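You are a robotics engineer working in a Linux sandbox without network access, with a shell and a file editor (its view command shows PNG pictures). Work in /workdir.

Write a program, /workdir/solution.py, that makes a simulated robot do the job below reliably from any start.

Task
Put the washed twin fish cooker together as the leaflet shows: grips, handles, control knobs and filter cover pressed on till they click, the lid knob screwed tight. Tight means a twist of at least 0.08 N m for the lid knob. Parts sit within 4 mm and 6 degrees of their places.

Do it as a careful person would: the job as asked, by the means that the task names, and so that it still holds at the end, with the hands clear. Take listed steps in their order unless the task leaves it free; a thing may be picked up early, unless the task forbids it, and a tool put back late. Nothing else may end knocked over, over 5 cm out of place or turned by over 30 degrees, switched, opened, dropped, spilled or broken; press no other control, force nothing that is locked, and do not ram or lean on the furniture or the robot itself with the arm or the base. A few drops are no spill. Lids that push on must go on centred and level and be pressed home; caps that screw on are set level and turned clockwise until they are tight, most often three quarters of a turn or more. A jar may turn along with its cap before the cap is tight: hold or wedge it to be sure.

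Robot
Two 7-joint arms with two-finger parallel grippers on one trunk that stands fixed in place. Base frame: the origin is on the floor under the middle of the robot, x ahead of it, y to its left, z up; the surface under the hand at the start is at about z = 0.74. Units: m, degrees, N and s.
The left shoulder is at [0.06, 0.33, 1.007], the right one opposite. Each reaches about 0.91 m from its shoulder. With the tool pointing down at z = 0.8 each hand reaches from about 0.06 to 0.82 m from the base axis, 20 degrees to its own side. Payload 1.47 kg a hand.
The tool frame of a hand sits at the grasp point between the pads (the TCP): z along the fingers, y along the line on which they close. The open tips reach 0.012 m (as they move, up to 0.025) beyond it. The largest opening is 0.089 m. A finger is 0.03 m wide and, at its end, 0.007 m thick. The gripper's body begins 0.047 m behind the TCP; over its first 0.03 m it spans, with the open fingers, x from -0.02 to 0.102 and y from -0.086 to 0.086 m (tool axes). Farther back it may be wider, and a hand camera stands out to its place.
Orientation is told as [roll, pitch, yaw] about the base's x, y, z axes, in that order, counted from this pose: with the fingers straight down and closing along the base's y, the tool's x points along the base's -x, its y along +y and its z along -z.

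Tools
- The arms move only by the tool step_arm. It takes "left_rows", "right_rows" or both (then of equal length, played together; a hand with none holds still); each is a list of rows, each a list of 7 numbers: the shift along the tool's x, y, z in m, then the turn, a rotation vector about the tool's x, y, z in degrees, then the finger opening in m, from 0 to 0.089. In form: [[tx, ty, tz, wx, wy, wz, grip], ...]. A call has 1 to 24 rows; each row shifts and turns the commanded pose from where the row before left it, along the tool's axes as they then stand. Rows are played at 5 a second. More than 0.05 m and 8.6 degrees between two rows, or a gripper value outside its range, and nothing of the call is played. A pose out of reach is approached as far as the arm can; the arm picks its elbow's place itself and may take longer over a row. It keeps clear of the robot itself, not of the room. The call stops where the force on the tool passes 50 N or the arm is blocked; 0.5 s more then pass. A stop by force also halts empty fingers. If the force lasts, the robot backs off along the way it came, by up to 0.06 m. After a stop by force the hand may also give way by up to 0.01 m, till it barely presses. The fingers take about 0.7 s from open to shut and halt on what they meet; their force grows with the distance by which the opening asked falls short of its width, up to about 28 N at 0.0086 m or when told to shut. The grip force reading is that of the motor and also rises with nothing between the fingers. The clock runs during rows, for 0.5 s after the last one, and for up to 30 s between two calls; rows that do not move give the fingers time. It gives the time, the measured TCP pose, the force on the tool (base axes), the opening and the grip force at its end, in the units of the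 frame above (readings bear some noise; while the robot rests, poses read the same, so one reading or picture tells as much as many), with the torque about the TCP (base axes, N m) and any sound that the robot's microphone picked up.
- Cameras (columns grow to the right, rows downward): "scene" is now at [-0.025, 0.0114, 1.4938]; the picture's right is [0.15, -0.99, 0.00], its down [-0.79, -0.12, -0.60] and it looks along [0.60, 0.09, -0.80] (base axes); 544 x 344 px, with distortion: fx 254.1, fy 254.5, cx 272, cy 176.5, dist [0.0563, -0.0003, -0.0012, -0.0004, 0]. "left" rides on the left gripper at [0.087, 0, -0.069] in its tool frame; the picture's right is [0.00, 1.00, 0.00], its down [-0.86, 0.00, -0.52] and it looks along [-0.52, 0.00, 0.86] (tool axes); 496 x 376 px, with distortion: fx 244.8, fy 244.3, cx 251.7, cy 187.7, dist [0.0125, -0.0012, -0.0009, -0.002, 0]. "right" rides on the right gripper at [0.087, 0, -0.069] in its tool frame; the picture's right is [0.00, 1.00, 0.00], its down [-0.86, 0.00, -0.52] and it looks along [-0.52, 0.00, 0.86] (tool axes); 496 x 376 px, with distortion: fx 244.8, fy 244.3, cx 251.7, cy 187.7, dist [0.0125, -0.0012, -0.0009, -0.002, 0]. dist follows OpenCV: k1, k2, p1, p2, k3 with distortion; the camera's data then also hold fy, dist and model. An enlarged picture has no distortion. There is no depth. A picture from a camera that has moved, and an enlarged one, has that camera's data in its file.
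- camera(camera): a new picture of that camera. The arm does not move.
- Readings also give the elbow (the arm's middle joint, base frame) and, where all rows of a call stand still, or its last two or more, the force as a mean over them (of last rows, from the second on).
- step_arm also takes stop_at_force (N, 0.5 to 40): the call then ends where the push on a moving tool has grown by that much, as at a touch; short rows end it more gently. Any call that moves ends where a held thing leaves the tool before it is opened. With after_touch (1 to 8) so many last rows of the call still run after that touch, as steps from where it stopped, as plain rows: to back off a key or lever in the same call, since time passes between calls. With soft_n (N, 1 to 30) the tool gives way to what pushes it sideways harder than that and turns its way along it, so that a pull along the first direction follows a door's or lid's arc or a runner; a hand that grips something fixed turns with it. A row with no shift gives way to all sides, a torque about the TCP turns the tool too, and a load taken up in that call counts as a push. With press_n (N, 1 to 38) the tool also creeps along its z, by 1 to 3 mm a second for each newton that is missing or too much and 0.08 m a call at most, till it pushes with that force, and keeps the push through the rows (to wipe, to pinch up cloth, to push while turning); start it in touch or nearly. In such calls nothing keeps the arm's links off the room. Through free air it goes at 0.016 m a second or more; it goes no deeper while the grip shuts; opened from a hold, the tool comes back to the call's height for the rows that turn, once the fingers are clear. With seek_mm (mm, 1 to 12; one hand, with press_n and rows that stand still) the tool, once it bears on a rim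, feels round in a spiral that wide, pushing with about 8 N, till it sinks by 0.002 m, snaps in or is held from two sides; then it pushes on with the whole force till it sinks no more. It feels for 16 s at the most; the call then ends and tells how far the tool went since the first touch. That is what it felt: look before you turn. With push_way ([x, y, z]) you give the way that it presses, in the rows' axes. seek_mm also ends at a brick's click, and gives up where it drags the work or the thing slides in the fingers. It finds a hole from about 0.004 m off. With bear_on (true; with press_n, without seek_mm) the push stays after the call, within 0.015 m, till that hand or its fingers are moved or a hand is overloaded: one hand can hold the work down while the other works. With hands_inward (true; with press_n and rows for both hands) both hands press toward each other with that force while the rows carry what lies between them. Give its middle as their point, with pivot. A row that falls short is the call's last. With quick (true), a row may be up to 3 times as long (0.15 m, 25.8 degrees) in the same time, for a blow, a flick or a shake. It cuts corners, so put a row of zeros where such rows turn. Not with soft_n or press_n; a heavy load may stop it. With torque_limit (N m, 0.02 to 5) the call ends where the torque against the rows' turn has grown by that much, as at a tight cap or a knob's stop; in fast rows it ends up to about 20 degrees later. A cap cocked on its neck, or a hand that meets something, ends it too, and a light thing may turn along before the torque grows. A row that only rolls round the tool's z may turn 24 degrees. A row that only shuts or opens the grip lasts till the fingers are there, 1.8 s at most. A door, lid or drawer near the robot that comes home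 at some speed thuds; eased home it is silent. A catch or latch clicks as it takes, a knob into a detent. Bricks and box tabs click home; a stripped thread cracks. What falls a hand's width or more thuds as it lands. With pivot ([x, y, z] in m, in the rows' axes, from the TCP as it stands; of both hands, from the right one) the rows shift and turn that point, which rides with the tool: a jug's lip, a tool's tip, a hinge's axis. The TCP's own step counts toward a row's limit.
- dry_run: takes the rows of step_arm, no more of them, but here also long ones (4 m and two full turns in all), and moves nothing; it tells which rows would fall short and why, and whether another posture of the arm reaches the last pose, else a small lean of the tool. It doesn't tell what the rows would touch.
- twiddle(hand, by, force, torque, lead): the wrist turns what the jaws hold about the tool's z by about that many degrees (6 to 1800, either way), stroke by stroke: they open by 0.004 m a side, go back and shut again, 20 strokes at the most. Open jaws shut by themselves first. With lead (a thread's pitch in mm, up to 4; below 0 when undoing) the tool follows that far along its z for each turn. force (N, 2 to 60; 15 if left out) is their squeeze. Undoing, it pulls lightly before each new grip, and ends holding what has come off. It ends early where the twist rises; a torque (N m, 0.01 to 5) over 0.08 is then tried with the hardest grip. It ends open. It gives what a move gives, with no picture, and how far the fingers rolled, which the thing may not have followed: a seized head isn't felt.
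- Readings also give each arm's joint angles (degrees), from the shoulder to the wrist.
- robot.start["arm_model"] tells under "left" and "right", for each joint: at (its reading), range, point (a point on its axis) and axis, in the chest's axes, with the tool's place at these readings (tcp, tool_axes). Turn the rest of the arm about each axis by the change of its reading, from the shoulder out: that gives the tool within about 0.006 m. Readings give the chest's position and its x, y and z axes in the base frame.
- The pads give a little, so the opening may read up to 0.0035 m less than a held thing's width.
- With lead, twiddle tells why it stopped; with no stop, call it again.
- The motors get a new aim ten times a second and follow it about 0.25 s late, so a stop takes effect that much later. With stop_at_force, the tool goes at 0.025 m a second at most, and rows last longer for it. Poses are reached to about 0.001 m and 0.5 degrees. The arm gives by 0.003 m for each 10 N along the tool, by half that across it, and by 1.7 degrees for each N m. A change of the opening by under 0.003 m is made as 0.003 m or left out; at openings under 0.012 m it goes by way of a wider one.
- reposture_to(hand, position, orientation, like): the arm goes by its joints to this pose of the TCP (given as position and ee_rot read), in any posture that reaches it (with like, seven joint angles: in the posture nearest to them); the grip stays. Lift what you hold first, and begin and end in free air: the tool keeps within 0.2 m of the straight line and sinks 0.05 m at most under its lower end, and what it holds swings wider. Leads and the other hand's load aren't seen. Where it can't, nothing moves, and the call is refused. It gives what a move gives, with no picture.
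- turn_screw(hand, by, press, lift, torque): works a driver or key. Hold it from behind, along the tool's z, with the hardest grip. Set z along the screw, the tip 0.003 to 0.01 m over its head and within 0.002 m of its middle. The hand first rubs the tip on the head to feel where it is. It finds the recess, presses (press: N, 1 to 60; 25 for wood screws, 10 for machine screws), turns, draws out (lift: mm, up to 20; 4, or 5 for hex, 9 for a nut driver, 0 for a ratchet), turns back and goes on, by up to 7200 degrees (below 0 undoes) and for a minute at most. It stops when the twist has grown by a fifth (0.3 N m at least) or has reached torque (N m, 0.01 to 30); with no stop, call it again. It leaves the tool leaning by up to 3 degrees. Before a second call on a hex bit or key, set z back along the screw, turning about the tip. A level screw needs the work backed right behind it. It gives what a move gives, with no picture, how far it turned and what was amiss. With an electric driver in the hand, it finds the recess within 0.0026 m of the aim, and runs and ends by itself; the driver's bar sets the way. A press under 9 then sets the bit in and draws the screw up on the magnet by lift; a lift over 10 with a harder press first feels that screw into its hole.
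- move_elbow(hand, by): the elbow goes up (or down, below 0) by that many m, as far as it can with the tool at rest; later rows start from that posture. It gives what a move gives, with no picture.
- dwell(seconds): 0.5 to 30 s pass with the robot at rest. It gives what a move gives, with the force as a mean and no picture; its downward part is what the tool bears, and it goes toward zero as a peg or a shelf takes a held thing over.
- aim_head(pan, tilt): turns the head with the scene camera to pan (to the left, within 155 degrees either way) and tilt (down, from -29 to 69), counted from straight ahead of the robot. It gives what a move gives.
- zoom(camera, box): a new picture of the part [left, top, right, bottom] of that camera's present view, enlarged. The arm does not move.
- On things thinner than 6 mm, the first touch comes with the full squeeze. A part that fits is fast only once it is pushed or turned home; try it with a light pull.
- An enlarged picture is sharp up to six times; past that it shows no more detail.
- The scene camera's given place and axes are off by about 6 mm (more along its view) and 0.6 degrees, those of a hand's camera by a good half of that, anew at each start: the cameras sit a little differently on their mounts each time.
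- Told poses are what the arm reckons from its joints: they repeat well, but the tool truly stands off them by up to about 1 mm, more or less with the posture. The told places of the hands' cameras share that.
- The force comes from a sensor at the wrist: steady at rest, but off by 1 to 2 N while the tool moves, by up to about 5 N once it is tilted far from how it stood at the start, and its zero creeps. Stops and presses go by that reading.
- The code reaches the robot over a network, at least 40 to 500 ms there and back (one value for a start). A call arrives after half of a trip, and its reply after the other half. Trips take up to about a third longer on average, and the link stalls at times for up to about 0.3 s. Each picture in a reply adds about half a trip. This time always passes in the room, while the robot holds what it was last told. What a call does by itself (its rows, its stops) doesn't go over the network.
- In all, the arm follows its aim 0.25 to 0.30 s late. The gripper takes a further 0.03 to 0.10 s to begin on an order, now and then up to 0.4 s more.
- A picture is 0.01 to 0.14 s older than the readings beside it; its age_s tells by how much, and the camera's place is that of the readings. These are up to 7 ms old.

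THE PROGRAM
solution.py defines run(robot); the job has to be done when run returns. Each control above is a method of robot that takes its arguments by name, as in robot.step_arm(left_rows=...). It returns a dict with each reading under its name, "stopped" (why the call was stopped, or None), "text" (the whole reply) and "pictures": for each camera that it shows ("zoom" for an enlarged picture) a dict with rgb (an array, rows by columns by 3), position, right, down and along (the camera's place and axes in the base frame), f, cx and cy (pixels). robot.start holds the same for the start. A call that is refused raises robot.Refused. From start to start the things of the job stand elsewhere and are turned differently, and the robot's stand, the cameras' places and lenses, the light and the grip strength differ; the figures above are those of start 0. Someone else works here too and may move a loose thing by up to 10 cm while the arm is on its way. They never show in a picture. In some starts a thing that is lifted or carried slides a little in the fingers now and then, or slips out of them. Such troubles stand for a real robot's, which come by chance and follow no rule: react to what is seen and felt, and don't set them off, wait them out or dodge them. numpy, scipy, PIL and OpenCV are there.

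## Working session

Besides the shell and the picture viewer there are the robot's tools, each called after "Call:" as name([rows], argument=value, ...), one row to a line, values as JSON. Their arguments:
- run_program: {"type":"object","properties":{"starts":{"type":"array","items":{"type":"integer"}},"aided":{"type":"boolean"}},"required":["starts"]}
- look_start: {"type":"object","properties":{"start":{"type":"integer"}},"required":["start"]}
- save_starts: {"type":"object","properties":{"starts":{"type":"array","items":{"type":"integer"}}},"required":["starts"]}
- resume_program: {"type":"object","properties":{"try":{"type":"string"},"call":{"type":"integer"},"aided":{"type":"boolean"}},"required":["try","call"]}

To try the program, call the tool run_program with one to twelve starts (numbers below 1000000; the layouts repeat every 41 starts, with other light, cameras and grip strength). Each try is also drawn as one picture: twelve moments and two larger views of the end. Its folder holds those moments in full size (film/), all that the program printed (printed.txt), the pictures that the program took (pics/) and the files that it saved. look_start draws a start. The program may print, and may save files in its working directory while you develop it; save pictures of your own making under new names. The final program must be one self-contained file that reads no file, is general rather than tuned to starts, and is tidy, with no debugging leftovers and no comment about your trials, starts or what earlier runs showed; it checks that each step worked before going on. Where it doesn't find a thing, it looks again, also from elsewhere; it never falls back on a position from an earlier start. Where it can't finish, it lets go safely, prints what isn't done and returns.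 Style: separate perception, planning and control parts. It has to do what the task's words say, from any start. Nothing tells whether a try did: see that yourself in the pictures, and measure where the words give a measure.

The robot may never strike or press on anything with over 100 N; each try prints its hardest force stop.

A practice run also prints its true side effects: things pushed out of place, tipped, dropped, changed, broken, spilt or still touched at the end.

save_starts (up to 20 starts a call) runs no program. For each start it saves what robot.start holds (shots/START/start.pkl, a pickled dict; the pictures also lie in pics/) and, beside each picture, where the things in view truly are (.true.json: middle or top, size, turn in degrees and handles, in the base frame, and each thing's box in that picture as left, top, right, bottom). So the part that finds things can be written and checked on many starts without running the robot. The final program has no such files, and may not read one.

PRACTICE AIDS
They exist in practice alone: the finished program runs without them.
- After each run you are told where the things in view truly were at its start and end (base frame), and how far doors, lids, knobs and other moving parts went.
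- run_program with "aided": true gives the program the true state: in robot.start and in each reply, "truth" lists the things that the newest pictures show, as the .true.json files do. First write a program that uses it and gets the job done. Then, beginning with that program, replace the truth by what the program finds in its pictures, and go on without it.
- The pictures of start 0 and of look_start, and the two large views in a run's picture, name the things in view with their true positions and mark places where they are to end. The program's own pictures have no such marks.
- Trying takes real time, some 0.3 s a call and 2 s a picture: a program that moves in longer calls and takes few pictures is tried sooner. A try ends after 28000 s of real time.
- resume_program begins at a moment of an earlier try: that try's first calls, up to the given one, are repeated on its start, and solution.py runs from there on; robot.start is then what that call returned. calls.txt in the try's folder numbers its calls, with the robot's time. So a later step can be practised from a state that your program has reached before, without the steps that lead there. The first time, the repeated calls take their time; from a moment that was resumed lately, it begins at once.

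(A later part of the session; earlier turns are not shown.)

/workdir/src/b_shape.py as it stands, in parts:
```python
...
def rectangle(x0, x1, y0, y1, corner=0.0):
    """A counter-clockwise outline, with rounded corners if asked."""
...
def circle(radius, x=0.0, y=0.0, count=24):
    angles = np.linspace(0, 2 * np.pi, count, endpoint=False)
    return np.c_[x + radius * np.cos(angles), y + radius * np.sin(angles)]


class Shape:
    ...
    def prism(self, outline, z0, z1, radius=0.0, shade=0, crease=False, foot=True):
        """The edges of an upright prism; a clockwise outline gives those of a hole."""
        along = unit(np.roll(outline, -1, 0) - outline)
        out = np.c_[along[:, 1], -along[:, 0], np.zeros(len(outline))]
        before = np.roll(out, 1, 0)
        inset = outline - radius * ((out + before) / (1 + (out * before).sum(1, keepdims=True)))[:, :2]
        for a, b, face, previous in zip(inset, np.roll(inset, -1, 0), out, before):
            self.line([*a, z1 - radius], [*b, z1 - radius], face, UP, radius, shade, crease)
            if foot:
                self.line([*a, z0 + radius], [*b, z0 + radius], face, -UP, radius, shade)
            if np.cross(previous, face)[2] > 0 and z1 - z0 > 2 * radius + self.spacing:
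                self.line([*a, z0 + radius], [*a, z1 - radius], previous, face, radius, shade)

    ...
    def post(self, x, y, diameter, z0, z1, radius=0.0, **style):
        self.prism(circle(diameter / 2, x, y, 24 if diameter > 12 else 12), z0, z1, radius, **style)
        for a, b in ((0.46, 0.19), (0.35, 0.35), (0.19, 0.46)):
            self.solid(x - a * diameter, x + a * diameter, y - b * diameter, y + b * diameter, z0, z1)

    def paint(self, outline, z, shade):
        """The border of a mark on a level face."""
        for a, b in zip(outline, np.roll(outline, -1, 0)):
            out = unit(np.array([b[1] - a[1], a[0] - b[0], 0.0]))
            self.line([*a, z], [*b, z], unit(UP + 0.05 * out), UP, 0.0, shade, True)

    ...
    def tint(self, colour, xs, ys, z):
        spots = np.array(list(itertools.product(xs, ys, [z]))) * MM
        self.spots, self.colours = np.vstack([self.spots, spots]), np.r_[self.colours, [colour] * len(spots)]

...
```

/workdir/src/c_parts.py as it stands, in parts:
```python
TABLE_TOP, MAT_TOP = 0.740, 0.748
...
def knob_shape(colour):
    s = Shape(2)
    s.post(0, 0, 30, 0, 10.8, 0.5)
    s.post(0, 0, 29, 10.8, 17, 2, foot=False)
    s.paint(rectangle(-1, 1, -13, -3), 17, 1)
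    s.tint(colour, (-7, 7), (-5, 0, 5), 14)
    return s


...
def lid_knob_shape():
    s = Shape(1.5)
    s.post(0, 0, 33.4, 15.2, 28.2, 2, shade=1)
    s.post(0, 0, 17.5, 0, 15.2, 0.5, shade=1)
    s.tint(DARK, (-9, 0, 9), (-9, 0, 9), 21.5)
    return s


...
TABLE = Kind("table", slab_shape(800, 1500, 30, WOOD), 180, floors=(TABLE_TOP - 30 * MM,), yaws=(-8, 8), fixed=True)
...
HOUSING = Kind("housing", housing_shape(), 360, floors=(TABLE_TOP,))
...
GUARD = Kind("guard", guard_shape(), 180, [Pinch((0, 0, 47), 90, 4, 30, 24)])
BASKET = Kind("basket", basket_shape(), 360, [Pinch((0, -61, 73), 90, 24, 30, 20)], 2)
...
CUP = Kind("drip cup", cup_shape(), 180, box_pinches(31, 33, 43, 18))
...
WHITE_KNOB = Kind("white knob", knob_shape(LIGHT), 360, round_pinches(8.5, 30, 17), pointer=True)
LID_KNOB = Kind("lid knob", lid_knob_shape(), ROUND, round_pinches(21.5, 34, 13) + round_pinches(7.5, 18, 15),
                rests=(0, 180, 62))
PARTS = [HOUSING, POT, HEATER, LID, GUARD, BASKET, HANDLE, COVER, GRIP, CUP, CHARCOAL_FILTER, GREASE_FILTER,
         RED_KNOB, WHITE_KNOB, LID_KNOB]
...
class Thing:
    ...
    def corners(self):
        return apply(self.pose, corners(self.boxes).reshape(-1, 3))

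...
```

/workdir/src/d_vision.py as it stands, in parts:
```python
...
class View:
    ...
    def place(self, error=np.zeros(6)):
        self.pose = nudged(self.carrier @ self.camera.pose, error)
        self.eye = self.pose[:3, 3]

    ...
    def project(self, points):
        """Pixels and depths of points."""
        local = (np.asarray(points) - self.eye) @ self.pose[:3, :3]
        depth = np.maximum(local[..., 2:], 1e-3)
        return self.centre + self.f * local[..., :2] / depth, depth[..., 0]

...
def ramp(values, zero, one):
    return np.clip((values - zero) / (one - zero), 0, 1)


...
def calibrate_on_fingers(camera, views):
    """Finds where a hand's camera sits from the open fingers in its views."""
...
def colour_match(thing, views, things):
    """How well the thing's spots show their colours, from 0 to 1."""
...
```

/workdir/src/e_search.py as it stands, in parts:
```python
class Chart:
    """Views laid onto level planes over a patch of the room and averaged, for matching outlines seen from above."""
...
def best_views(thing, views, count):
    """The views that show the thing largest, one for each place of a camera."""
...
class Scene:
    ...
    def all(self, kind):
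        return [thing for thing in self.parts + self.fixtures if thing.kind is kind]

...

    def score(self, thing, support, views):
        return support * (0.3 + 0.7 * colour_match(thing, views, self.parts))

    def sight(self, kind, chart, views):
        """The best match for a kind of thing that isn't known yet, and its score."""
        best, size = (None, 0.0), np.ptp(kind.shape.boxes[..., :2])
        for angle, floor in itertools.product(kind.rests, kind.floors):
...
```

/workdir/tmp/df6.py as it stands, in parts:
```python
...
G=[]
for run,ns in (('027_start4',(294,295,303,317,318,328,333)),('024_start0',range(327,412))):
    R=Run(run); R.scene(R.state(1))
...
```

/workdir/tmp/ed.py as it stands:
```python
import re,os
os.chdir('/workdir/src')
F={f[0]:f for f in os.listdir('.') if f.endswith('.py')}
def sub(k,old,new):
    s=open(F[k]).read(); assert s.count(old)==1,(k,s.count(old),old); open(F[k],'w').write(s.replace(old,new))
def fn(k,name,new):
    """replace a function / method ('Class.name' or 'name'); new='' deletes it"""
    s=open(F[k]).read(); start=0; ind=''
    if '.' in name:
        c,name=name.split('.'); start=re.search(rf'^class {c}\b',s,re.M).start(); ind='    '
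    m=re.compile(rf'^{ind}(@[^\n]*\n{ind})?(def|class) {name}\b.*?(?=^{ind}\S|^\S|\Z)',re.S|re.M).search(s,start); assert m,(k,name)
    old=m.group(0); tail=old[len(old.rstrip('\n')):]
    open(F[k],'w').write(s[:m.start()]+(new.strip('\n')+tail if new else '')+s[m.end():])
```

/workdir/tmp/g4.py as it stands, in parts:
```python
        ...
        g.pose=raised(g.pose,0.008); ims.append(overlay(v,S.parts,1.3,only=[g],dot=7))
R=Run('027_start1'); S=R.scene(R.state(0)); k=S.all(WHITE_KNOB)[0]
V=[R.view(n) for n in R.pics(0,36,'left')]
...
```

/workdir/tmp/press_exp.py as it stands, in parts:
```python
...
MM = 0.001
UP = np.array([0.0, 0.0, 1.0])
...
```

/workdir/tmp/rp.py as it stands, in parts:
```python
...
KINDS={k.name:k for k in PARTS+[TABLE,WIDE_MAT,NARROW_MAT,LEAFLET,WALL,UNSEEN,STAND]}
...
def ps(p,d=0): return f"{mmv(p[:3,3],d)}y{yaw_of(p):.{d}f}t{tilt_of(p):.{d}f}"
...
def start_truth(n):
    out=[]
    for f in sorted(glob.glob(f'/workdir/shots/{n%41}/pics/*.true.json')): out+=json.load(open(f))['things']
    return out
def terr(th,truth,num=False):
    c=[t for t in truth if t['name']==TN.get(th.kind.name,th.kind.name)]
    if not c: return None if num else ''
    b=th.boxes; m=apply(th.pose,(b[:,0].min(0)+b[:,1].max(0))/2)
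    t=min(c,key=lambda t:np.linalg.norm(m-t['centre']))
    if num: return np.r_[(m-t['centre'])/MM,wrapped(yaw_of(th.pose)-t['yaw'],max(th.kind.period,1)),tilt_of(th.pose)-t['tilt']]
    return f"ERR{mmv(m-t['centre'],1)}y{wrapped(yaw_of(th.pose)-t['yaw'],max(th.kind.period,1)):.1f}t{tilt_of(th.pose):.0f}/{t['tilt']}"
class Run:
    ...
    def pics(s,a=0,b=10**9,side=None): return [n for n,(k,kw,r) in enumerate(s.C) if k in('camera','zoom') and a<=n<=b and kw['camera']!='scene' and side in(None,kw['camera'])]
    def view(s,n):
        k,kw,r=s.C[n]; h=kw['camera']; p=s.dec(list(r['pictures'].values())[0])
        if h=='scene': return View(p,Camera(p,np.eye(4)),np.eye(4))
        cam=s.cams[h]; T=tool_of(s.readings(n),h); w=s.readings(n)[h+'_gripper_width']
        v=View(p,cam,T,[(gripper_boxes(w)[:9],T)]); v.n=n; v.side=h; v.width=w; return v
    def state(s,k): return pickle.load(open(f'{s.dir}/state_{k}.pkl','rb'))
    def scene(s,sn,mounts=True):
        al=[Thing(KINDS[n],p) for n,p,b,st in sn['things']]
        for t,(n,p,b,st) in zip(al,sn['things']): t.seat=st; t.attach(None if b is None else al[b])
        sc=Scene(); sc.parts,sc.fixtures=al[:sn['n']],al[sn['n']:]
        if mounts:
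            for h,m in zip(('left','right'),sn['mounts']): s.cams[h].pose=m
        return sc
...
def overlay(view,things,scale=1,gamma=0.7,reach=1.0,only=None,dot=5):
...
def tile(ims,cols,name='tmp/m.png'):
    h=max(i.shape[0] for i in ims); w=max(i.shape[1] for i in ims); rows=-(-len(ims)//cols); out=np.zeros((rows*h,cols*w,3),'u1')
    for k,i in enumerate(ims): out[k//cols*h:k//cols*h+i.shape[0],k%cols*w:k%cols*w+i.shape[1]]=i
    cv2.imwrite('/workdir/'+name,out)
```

```bash
cd /workdir/tmp && cat > sv.py <<'E'
from rp import *
for run in sys.argv[1:]:
    R=Run(run); S=R.scene(R.state(0)); T=start_truth(R.start); out=[]
    sc={}
    for l in open(R.dir+'/trace.txt'):
        if 'STEP' in l: break
        m=re.search(r'sight (\D+) (\d\.\d+)',l)
        if m: sc.setdefault(m.group(1),[]).append(float(m.group(2)))
    for k in PARTS:
        if len(S.all(k))<k.count: out.append('MISSING '+k.name)
    for t in S.parts:
        e=terr(t,T,True)
        if e is None: out.append(f'{t.kind.name}? {ps(t.pose)}'); continue
        if t.kind is HOUSING: e[:3]-=0
        if np.abs(e[:3]).max()>2.5 or (abs(e[3])>4 and t.kind is not LID_KNOB) or abs(e[4])>5: out.append(f'{t.kind.name} {terr(t,T)}')
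    print(run,'; '.join(out),'| low:',{k:v for k,v in sc.items() if min(v)<0.5 and k!='table'})
E
python sv.py 028_start1{0..9}; grep -h SETBACK ../runs/028*/trace.txt | cut -c12- | sort | uniq -c; ls ../shots
```

```text
     10 SETBACK dev stop
0
1
10
11
12
13
14
15
16
17
18
19
2
3
4
5
6
7
8
9Traceback (most recent call last):
  File "/workdir/tmp/sv.py", line 3, in <module>
    R=Run(run); S=R.scene(R.state(0)); T=start_truth(R.start); out=[]
                          ~~~~~~~^^^
  File "/workdir/tmp/rp.py", line 47, in state
    def state(s,k): return pickle.load(open(f'{s.dir}/state_{k}.pkl','rb'))
                                       ~~~~^^^^^^^^^^^^^^^^^^^^^^^^^^^^^^^
FileNotFoundError: [Errno 2] No such file or directory: '/workdir/runs/028_start10/state_0.pkl'
```

```bash
cd /workdir/tmp && sed -i "s/R.state(0)/R.state(0 if glob.glob(R.dir+'\/state_0.pkl') else 'end')/" sv.py && python sv.py 028_start1{0..9}
```

```text
028_start10 filter cover? (727 -492 746)y162t8; lid knob? (648 -470 748)y3t0 | low: {'housing': [0.47], 'basket': [0.49, 0.48]}
028_start11 filter cover? (690 -279 748)y0t0; lid knob? (754 -388 740)y-1t0 | low: {'basket': [0.55, 0.49], 'drip cup': [0.47]}
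028_start12 guard ERR(3.0 -5.0 0.1)y0.1t0/0; filter cover? (740 -379 748)y-0t0; lid knob? (767 -448 748)y0t0 | low: {'housing': [0.46], 'pot': [0.47], 'wide mat': [0.84, 0.49]}
028_start13 filter cover? (694 -337 748)y3t0; lid knob? (727 -421 748)y-1t0 | low: {}
028_start14 filter cover? (761 -277 748)y17t0; lid knob? (714 -395 747)y-3t62 | low: {'housing': [0.48]}
028_start15 heater ERR(2.9 0.8 -0.2)y0.3t0/0; filter cover? (691 -278 748)y0t0; lid knob? (807 -376 726)y1t3 | low: {'housing': [0.44], 'white knob': [0.38]}
028_start16 heater ERR(2.6 -0.0 -0.4)y-0.3t0/0; guard ERR(-0.6 -5.9 -0.0)y-0.6t0/0; filter cover? (751 -274 748)y3t0; white knob ERR(-0.1 1.0 -0.4)y-4.2t28/28; lid knob? (799 -336 748)y-2t0 | low: {'white knob': [0.47]}
028_start17 filter cover? (773 -444 748)y90t0; lid knob? (704 -485 748)y1t0 | low: {'housing': [0.48]}
028_start18 basket ERR(-3.3 -1.4 -0.0)y3.2t0/0; filter cover? (691 -278 748)y0t0; lid knob? (687 -382 748)y1t0 | low: {'basket': [0.48, 0.45], 'white knob': [0.33]}
028_start19 filter cover? (690 -279 748)y0t0; lid knob? (680 -351 748)y-1t0 | low: {'housing': [0.47], 'basket': [0.58, 0.46], 'drip cup': [0.48]}
```

```bash
cd /workdir/tmp && cat >> rp.py <<'E'
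def crop(view,things,thing,px=220,size=None,only=None,plain=False):
    p,d=view.project(thing.middle); r=max(12,(size or np.ptp(thing.corners,axis=0).max()*0.9)*view.f/d); k=px/(2*r)
    v=overlay(view,things,k,only=only or [thing],dot=6) if not plain else cv2.resize(((view.rgb[...,::-1]/255.)**0.7*255).astype('u1'),None,fx=k,fy=k,interpolation=cv2.INTER_CUBIC)
    v=cv2.copyMakeBorder(v,px,px,px,px,0); c=((p+0.5)*k+px).astype(int).clip(px//2,np.array(v.shape[1::-1])-px//2-1)
    return v[c[1]-px//2:c[1]+px//2,c[0]-px//2:c[0]+px//2].copy()
def survey_views(R):
    end=[int(l.split()[0]) for l in open(R.dir+'/trace.txt') if 'mount left' in l][0]
    return [R.view(n) for n in R.pics(0,end)]
def first_state(R): return R.state(0 if glob.glob(R.dir+'/state_0.pkl') else 'end')
E
cat > g7.py <<'E'
from rp import *
ims=[]
for run,k in (('028_start15',WHITE_KNOB),('028_start18',WHITE_KNOB),('028_start11',LID_KNOB),('028_start14',LID_KNOB),('028_start15',LID_KNOB),('028_start12',GUARD),('028_start18',BASKET),('028_start19',CUP)):
    R=Run(run); S=R.scene(first_state(R)); V=survey_views(R); t=S.all(k)[-1]
    vs=best_views(t,V,3)
    row=[crop(vs[0],S.parts,t,240,plain=True)]+[crop(v,S.parts,t,240) for v in vs]
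    ims+=row+[np.zeros((240,240,3),'u1')]*(4-len(row))
tile(ims,8)
E
python g7.py
```

```text
(no output)
```

View /workdir/tmp/m.png

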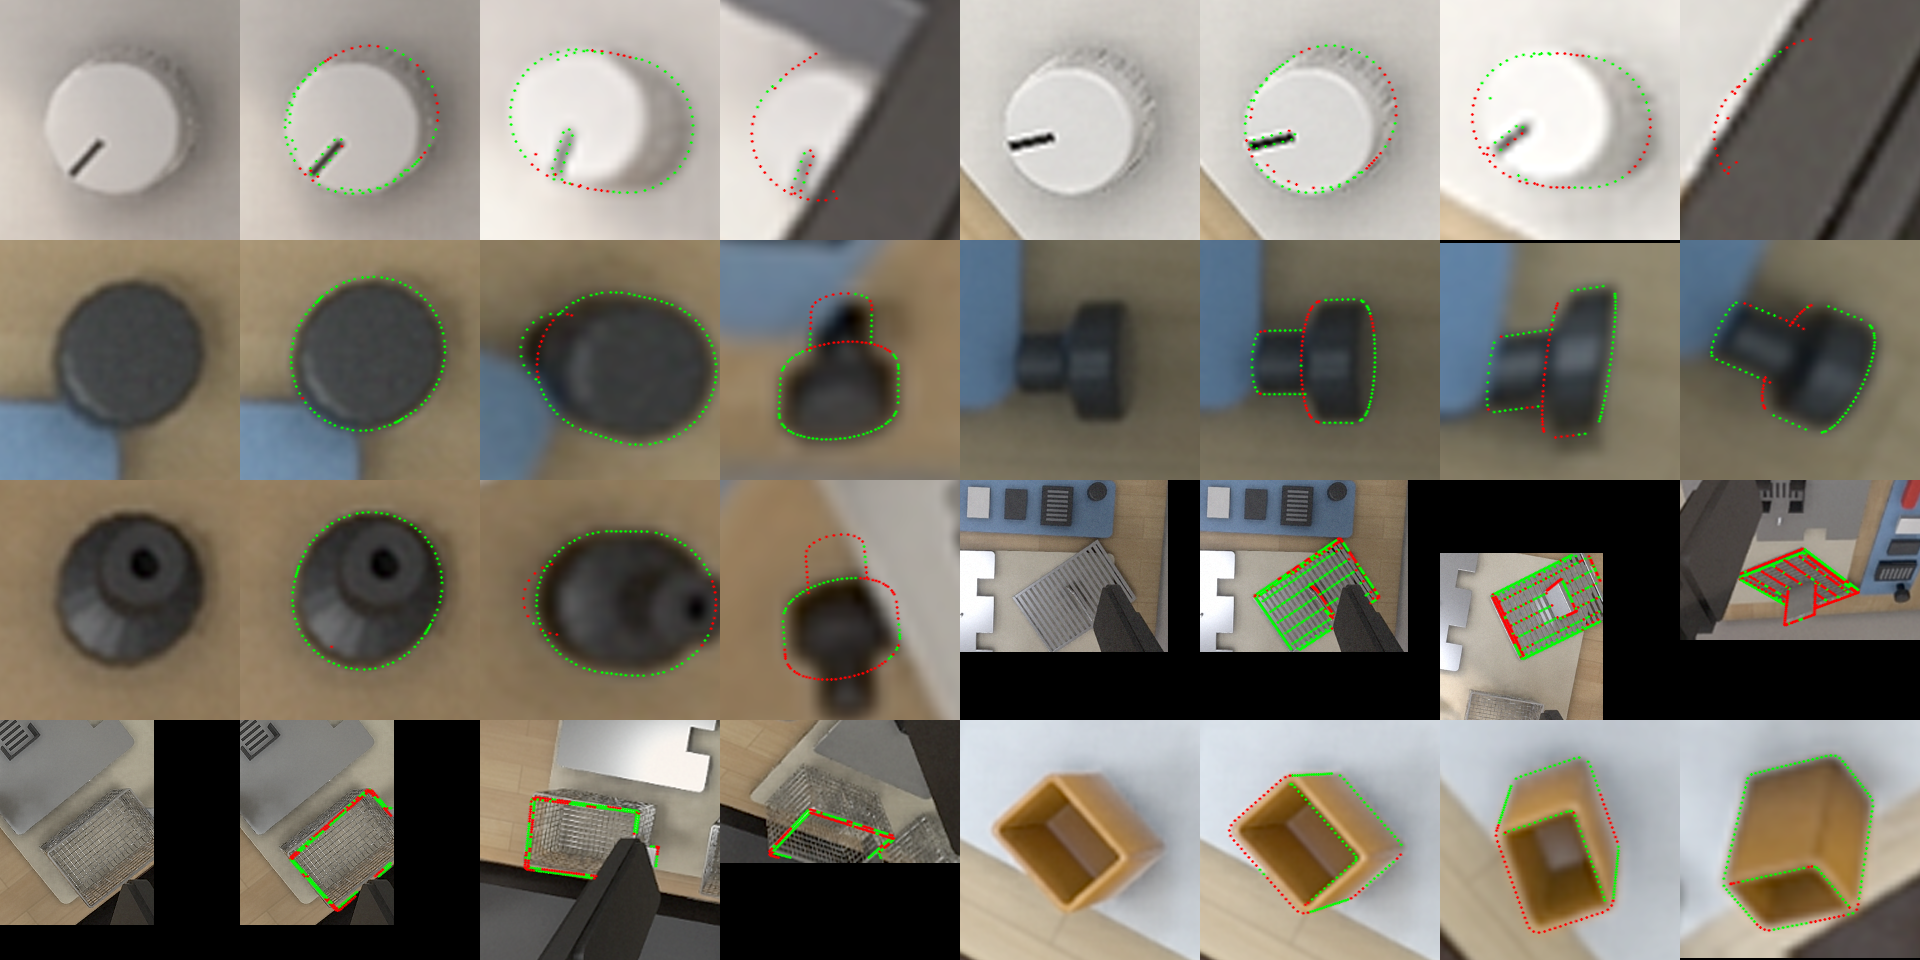

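```bash
cd /workdir/tmp && cat > e4.py <<'E'
from ed import *
sub('b',"face, -UP, radius, shade)","face, -UP, radius, shade, crease)")
sub('c',"""    s.post(0, 0, 29, 10.8, 17, 2, foot=False)
    s.paint(rectangle(-1, 1, -13, -3), 17, 1)
    s.tint(colour""","""    s.post(0, 0, 29, 10.8, 17, 2, foot=False, crease=True)
    s.spacing = 1
    s.paint(rectangle(-1, 1, -13, -3), 17, 1)
    s.tint(colour""")
sub('c',"""    s.post(0, 0, 17.5, 0, 15.2, 0.5, shade=1)
""","""    s.post(0, 0, 17.5, 0, 15.2, 0.5, shade=1)
    s.prism(circle(2.8, count=12)[::-1], 0, 5, shade=-1, crease=True)
""")
fn('e','Scene.score','''
    def score(self, thing, support, views):
        """How well a thing matches the views. None can reach into the table."""
        possible = thing.kind.fixed or ramp(thing.corners[:, 2].min(), TABLE_TOP - 0.012, TABLE_TOP - 0.005)
        return possible * support * (0.3 + 0.7 * colour_match(thing, views, self.parts))
''')
E
python e4.py; cat > st.py <<'E'
"""offline sight test: python st.py kinds runs"""
from rp import *
kinds=[KINDS[k.replace('_',' ')] for k in sys.argv[1].split(',')] if sys.argv[1]!='all' else PARTS
RUNS=[f'028_start{n}' for n in range(10,20)]+['027_start1','027_start4','024_start0']
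for run in ([RUNS[int(i)] for i in sys.argv[2:]] or RUNS):
    R=Run(run); S=R.scene(first_state(R),False); V=survey_views(R)[:-4]; T=start_truth(R.start)
    for h,c in R.cams.items(): calibrate_on_fingers(c,[v for v in V if v.camera is c and v.whole])
    for v in V: v.place()
    S.fixtures=S.all(TABLE); known=S.parts; ch=Chart([v for v in V if v.whole],(0.1,-0.65),(1.0,1.05),3*MM); out=[]
    for k in kinds:
        S.parts=[t for t in known if PARTS.index(t.kind)<PARTS.index(k)]; t0=time.time()
        for i in range(k.count):
            t,s=S.sight(k,ch,V); S.parts.append(t); out.append(f'{k.name[:8]} {s:.2f} {terr(t,T)[3:] or ps(t.pose)}')
        S.parts+=[t for t in known if PARTS.index(t.kind)>PARTS.index(k)]
        t,s=S.sight(k,ch,V); out.append(f'f{s:.2f} {time.time()-t0:.0f}s |')
    print(run[4:],*out,flush=True)
E
(python st.py white_knob,red_knob,lid_knob,guard 0 1 2 3 4 5 6 > o1.txt & python st.py white_knob,red_knob,lid_knob,guard 7 8 9 10 11 12 > o2.txt; wait); cat o1.txt o2.txt
```

```text
start10 white kn 0.67 (1.9 -1.3 -2.3)y-1.2t18/21 f0.15 1s | red knob 0.82 (1.6 -1.3 -0.2)y0.4t1/0 f0.17 1s | lid knob 0.74 (651 -467 744)y1t3 f0.32 3s | guard 0.65 (2.8 3.1 -0.1)y-0.6t2/0 f0.31 3s |
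start11 white kn 0.66 (2.9 0.4 0.9)y1.8t1/0 f0.38 1s | red knob 0.70 (2.6 0.7 1.3)y5.5t1/0 f0.28 1s | lid knob 0.85 (753 -387 738)y0t2 f0.41 3s | guard 0.69 (-0.8 1.8 -1.0)y0.2t1/0 f0.25 4s |
start12 white kn 0.62 (1.4 0.2 -0.7)y-0.4t2/0 f0.25 1s | red knob 0.78 (0.8 0.9 1.6)y-1.5t3/0 f0.47 1s | lid knob 0.84 (769 -451 747)y0t4 f0.44 3s | guard 0.57 (3.1 -5.0 -0.0)y-0.1t1/0 f0.33 3s |
start13 white kn 0.56 (-1.4 -0.0 -2.6)y1.7t1/0 f0.22 1s | red knob 0.75 (-0.8 0.3 0.1)y-0.1t1/0 f0.44 1s | lid knob 0.84 (729 -424 746)y1t6 f0.34 3s | guard 0.59 (2.0 -0.8 0.3)y0.1t1/0 f0.31 3s |
start14 white kn 0.66 (0.4 -1.3 -2.0)y0.0t3/0 f0.17 1s | red knob 0.65 (-0.3 -0.4 -3.8)y43.7t20/24 f0.22 1s | lid knob 0.58 (714 -395 749)y-1t67 f0.41 3s | guard 0.59 (-0.2 -1.6 0.1)y-0.3t0/0 f0.58 3s |
start15 white kn 0.51 (-1.9 0.7 -0.9)y3.7t4/0 f0.19 1s | red knob 0.66 (-1.7 0.7 -0.6)y-155.4t2/0 f0.21 1s | lid knob 0.68 (807 -375 767)y-0t179 f0.31 3s | guard 0.70 (-0.2 0.7 -2.7)y0.4t0/0 f0.35 3s |
start16 white kn 0.66 (0.9 0.2 -4.0)y-3.1t25/28 f0.16 2s | red knob 0.62 (1.1 -0.0 -2.1)y0.6t0/0 f0.10 1s | lid knob 0.89 (800 -336 745)y0t4 f0.36 2s | guard 0.62 (-1.1 -2.7 0.0)y-0.7t1/0 f0.29 2s |
start17 white kn 0.72 (-0.2 0.8 1.2)y-2.1t1/0 f0.12 1s | red knob 0.61 (-0.7 0.9 1.7)y-166.4t2/0 f0.28 1s | lid knob 0.81 (705 -486 746)y0t3 f0.36 3s | guard 0.61 (1.0 0.8 1.4)y0.1t1/0 f0.52 4s |
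start18 white kn 0.55 (-0.9 -0.3 -3.1)y2.3t5/0 f0.18 1s | red knob 0.75 (0.4 -1.0 -0.1)y3.6t2/0 f0.23 1s | lid knob 0.85 (683 -380 745)y0t1 f0.37 3s | guard 0.71 (-1.4 1.9 -1.6)y-0.3t1/0 f0.28 4s |
start19 white kn 0.61 (-0.8 -1.5 -3.7)y0.1t9/0 f0.18 1s | red knob 0.60 (0.6 -1.3 -4.3)y-69.6t14/19 f0.28 1s | lid knob 0.90 (683 -350 747)y-0t2 f0.28 3s | guard 0.53 (1.2 2.6 -2.6)y-0.5t3/5 f0.32 3s |
start1 white kn 0.25 (359.2 50.7 -6.5)y-142.1t7/30 f0.61 1s | red knob 0.61 (-1.6 -0.4 0.2)y60.4t20/21 f0.27 1s | lid knob 0.70 (697 -489 770)y0t179 f0.39 3s | guard 0.66 (1.8 -0.2 -0.3)y0.2t0/0 f0.27 3s |
start4 white kn 0.53 (-2.5 -1.6 -1.5)y3.9t6/0 f0.24 1s | red knob 0.73 (-3.3 -2.0 -1.3)y-12.0t3/0 f0.23 1s | lid knob 0.85 (707 -374 747)y-0t4 f0.47 3s | guard 0.68 (1.5 0.2 -0.9)y0.2t1/0 f0.27 3s |
start0 white kn 0.63 (-0.2 -0.1 -0.4)y6.0t6/0 f0.21 1s | red knob 0.55 (0.4 -0.5 -2.8)y-37.1t27/31 f0.16 1s | lid knob 0.83 (688 -345 748)y-0t1 f0.30 3s | guard 0.71 (-0.3 0.1 0.6)y0.2t1/0 f0.30 3s |
```

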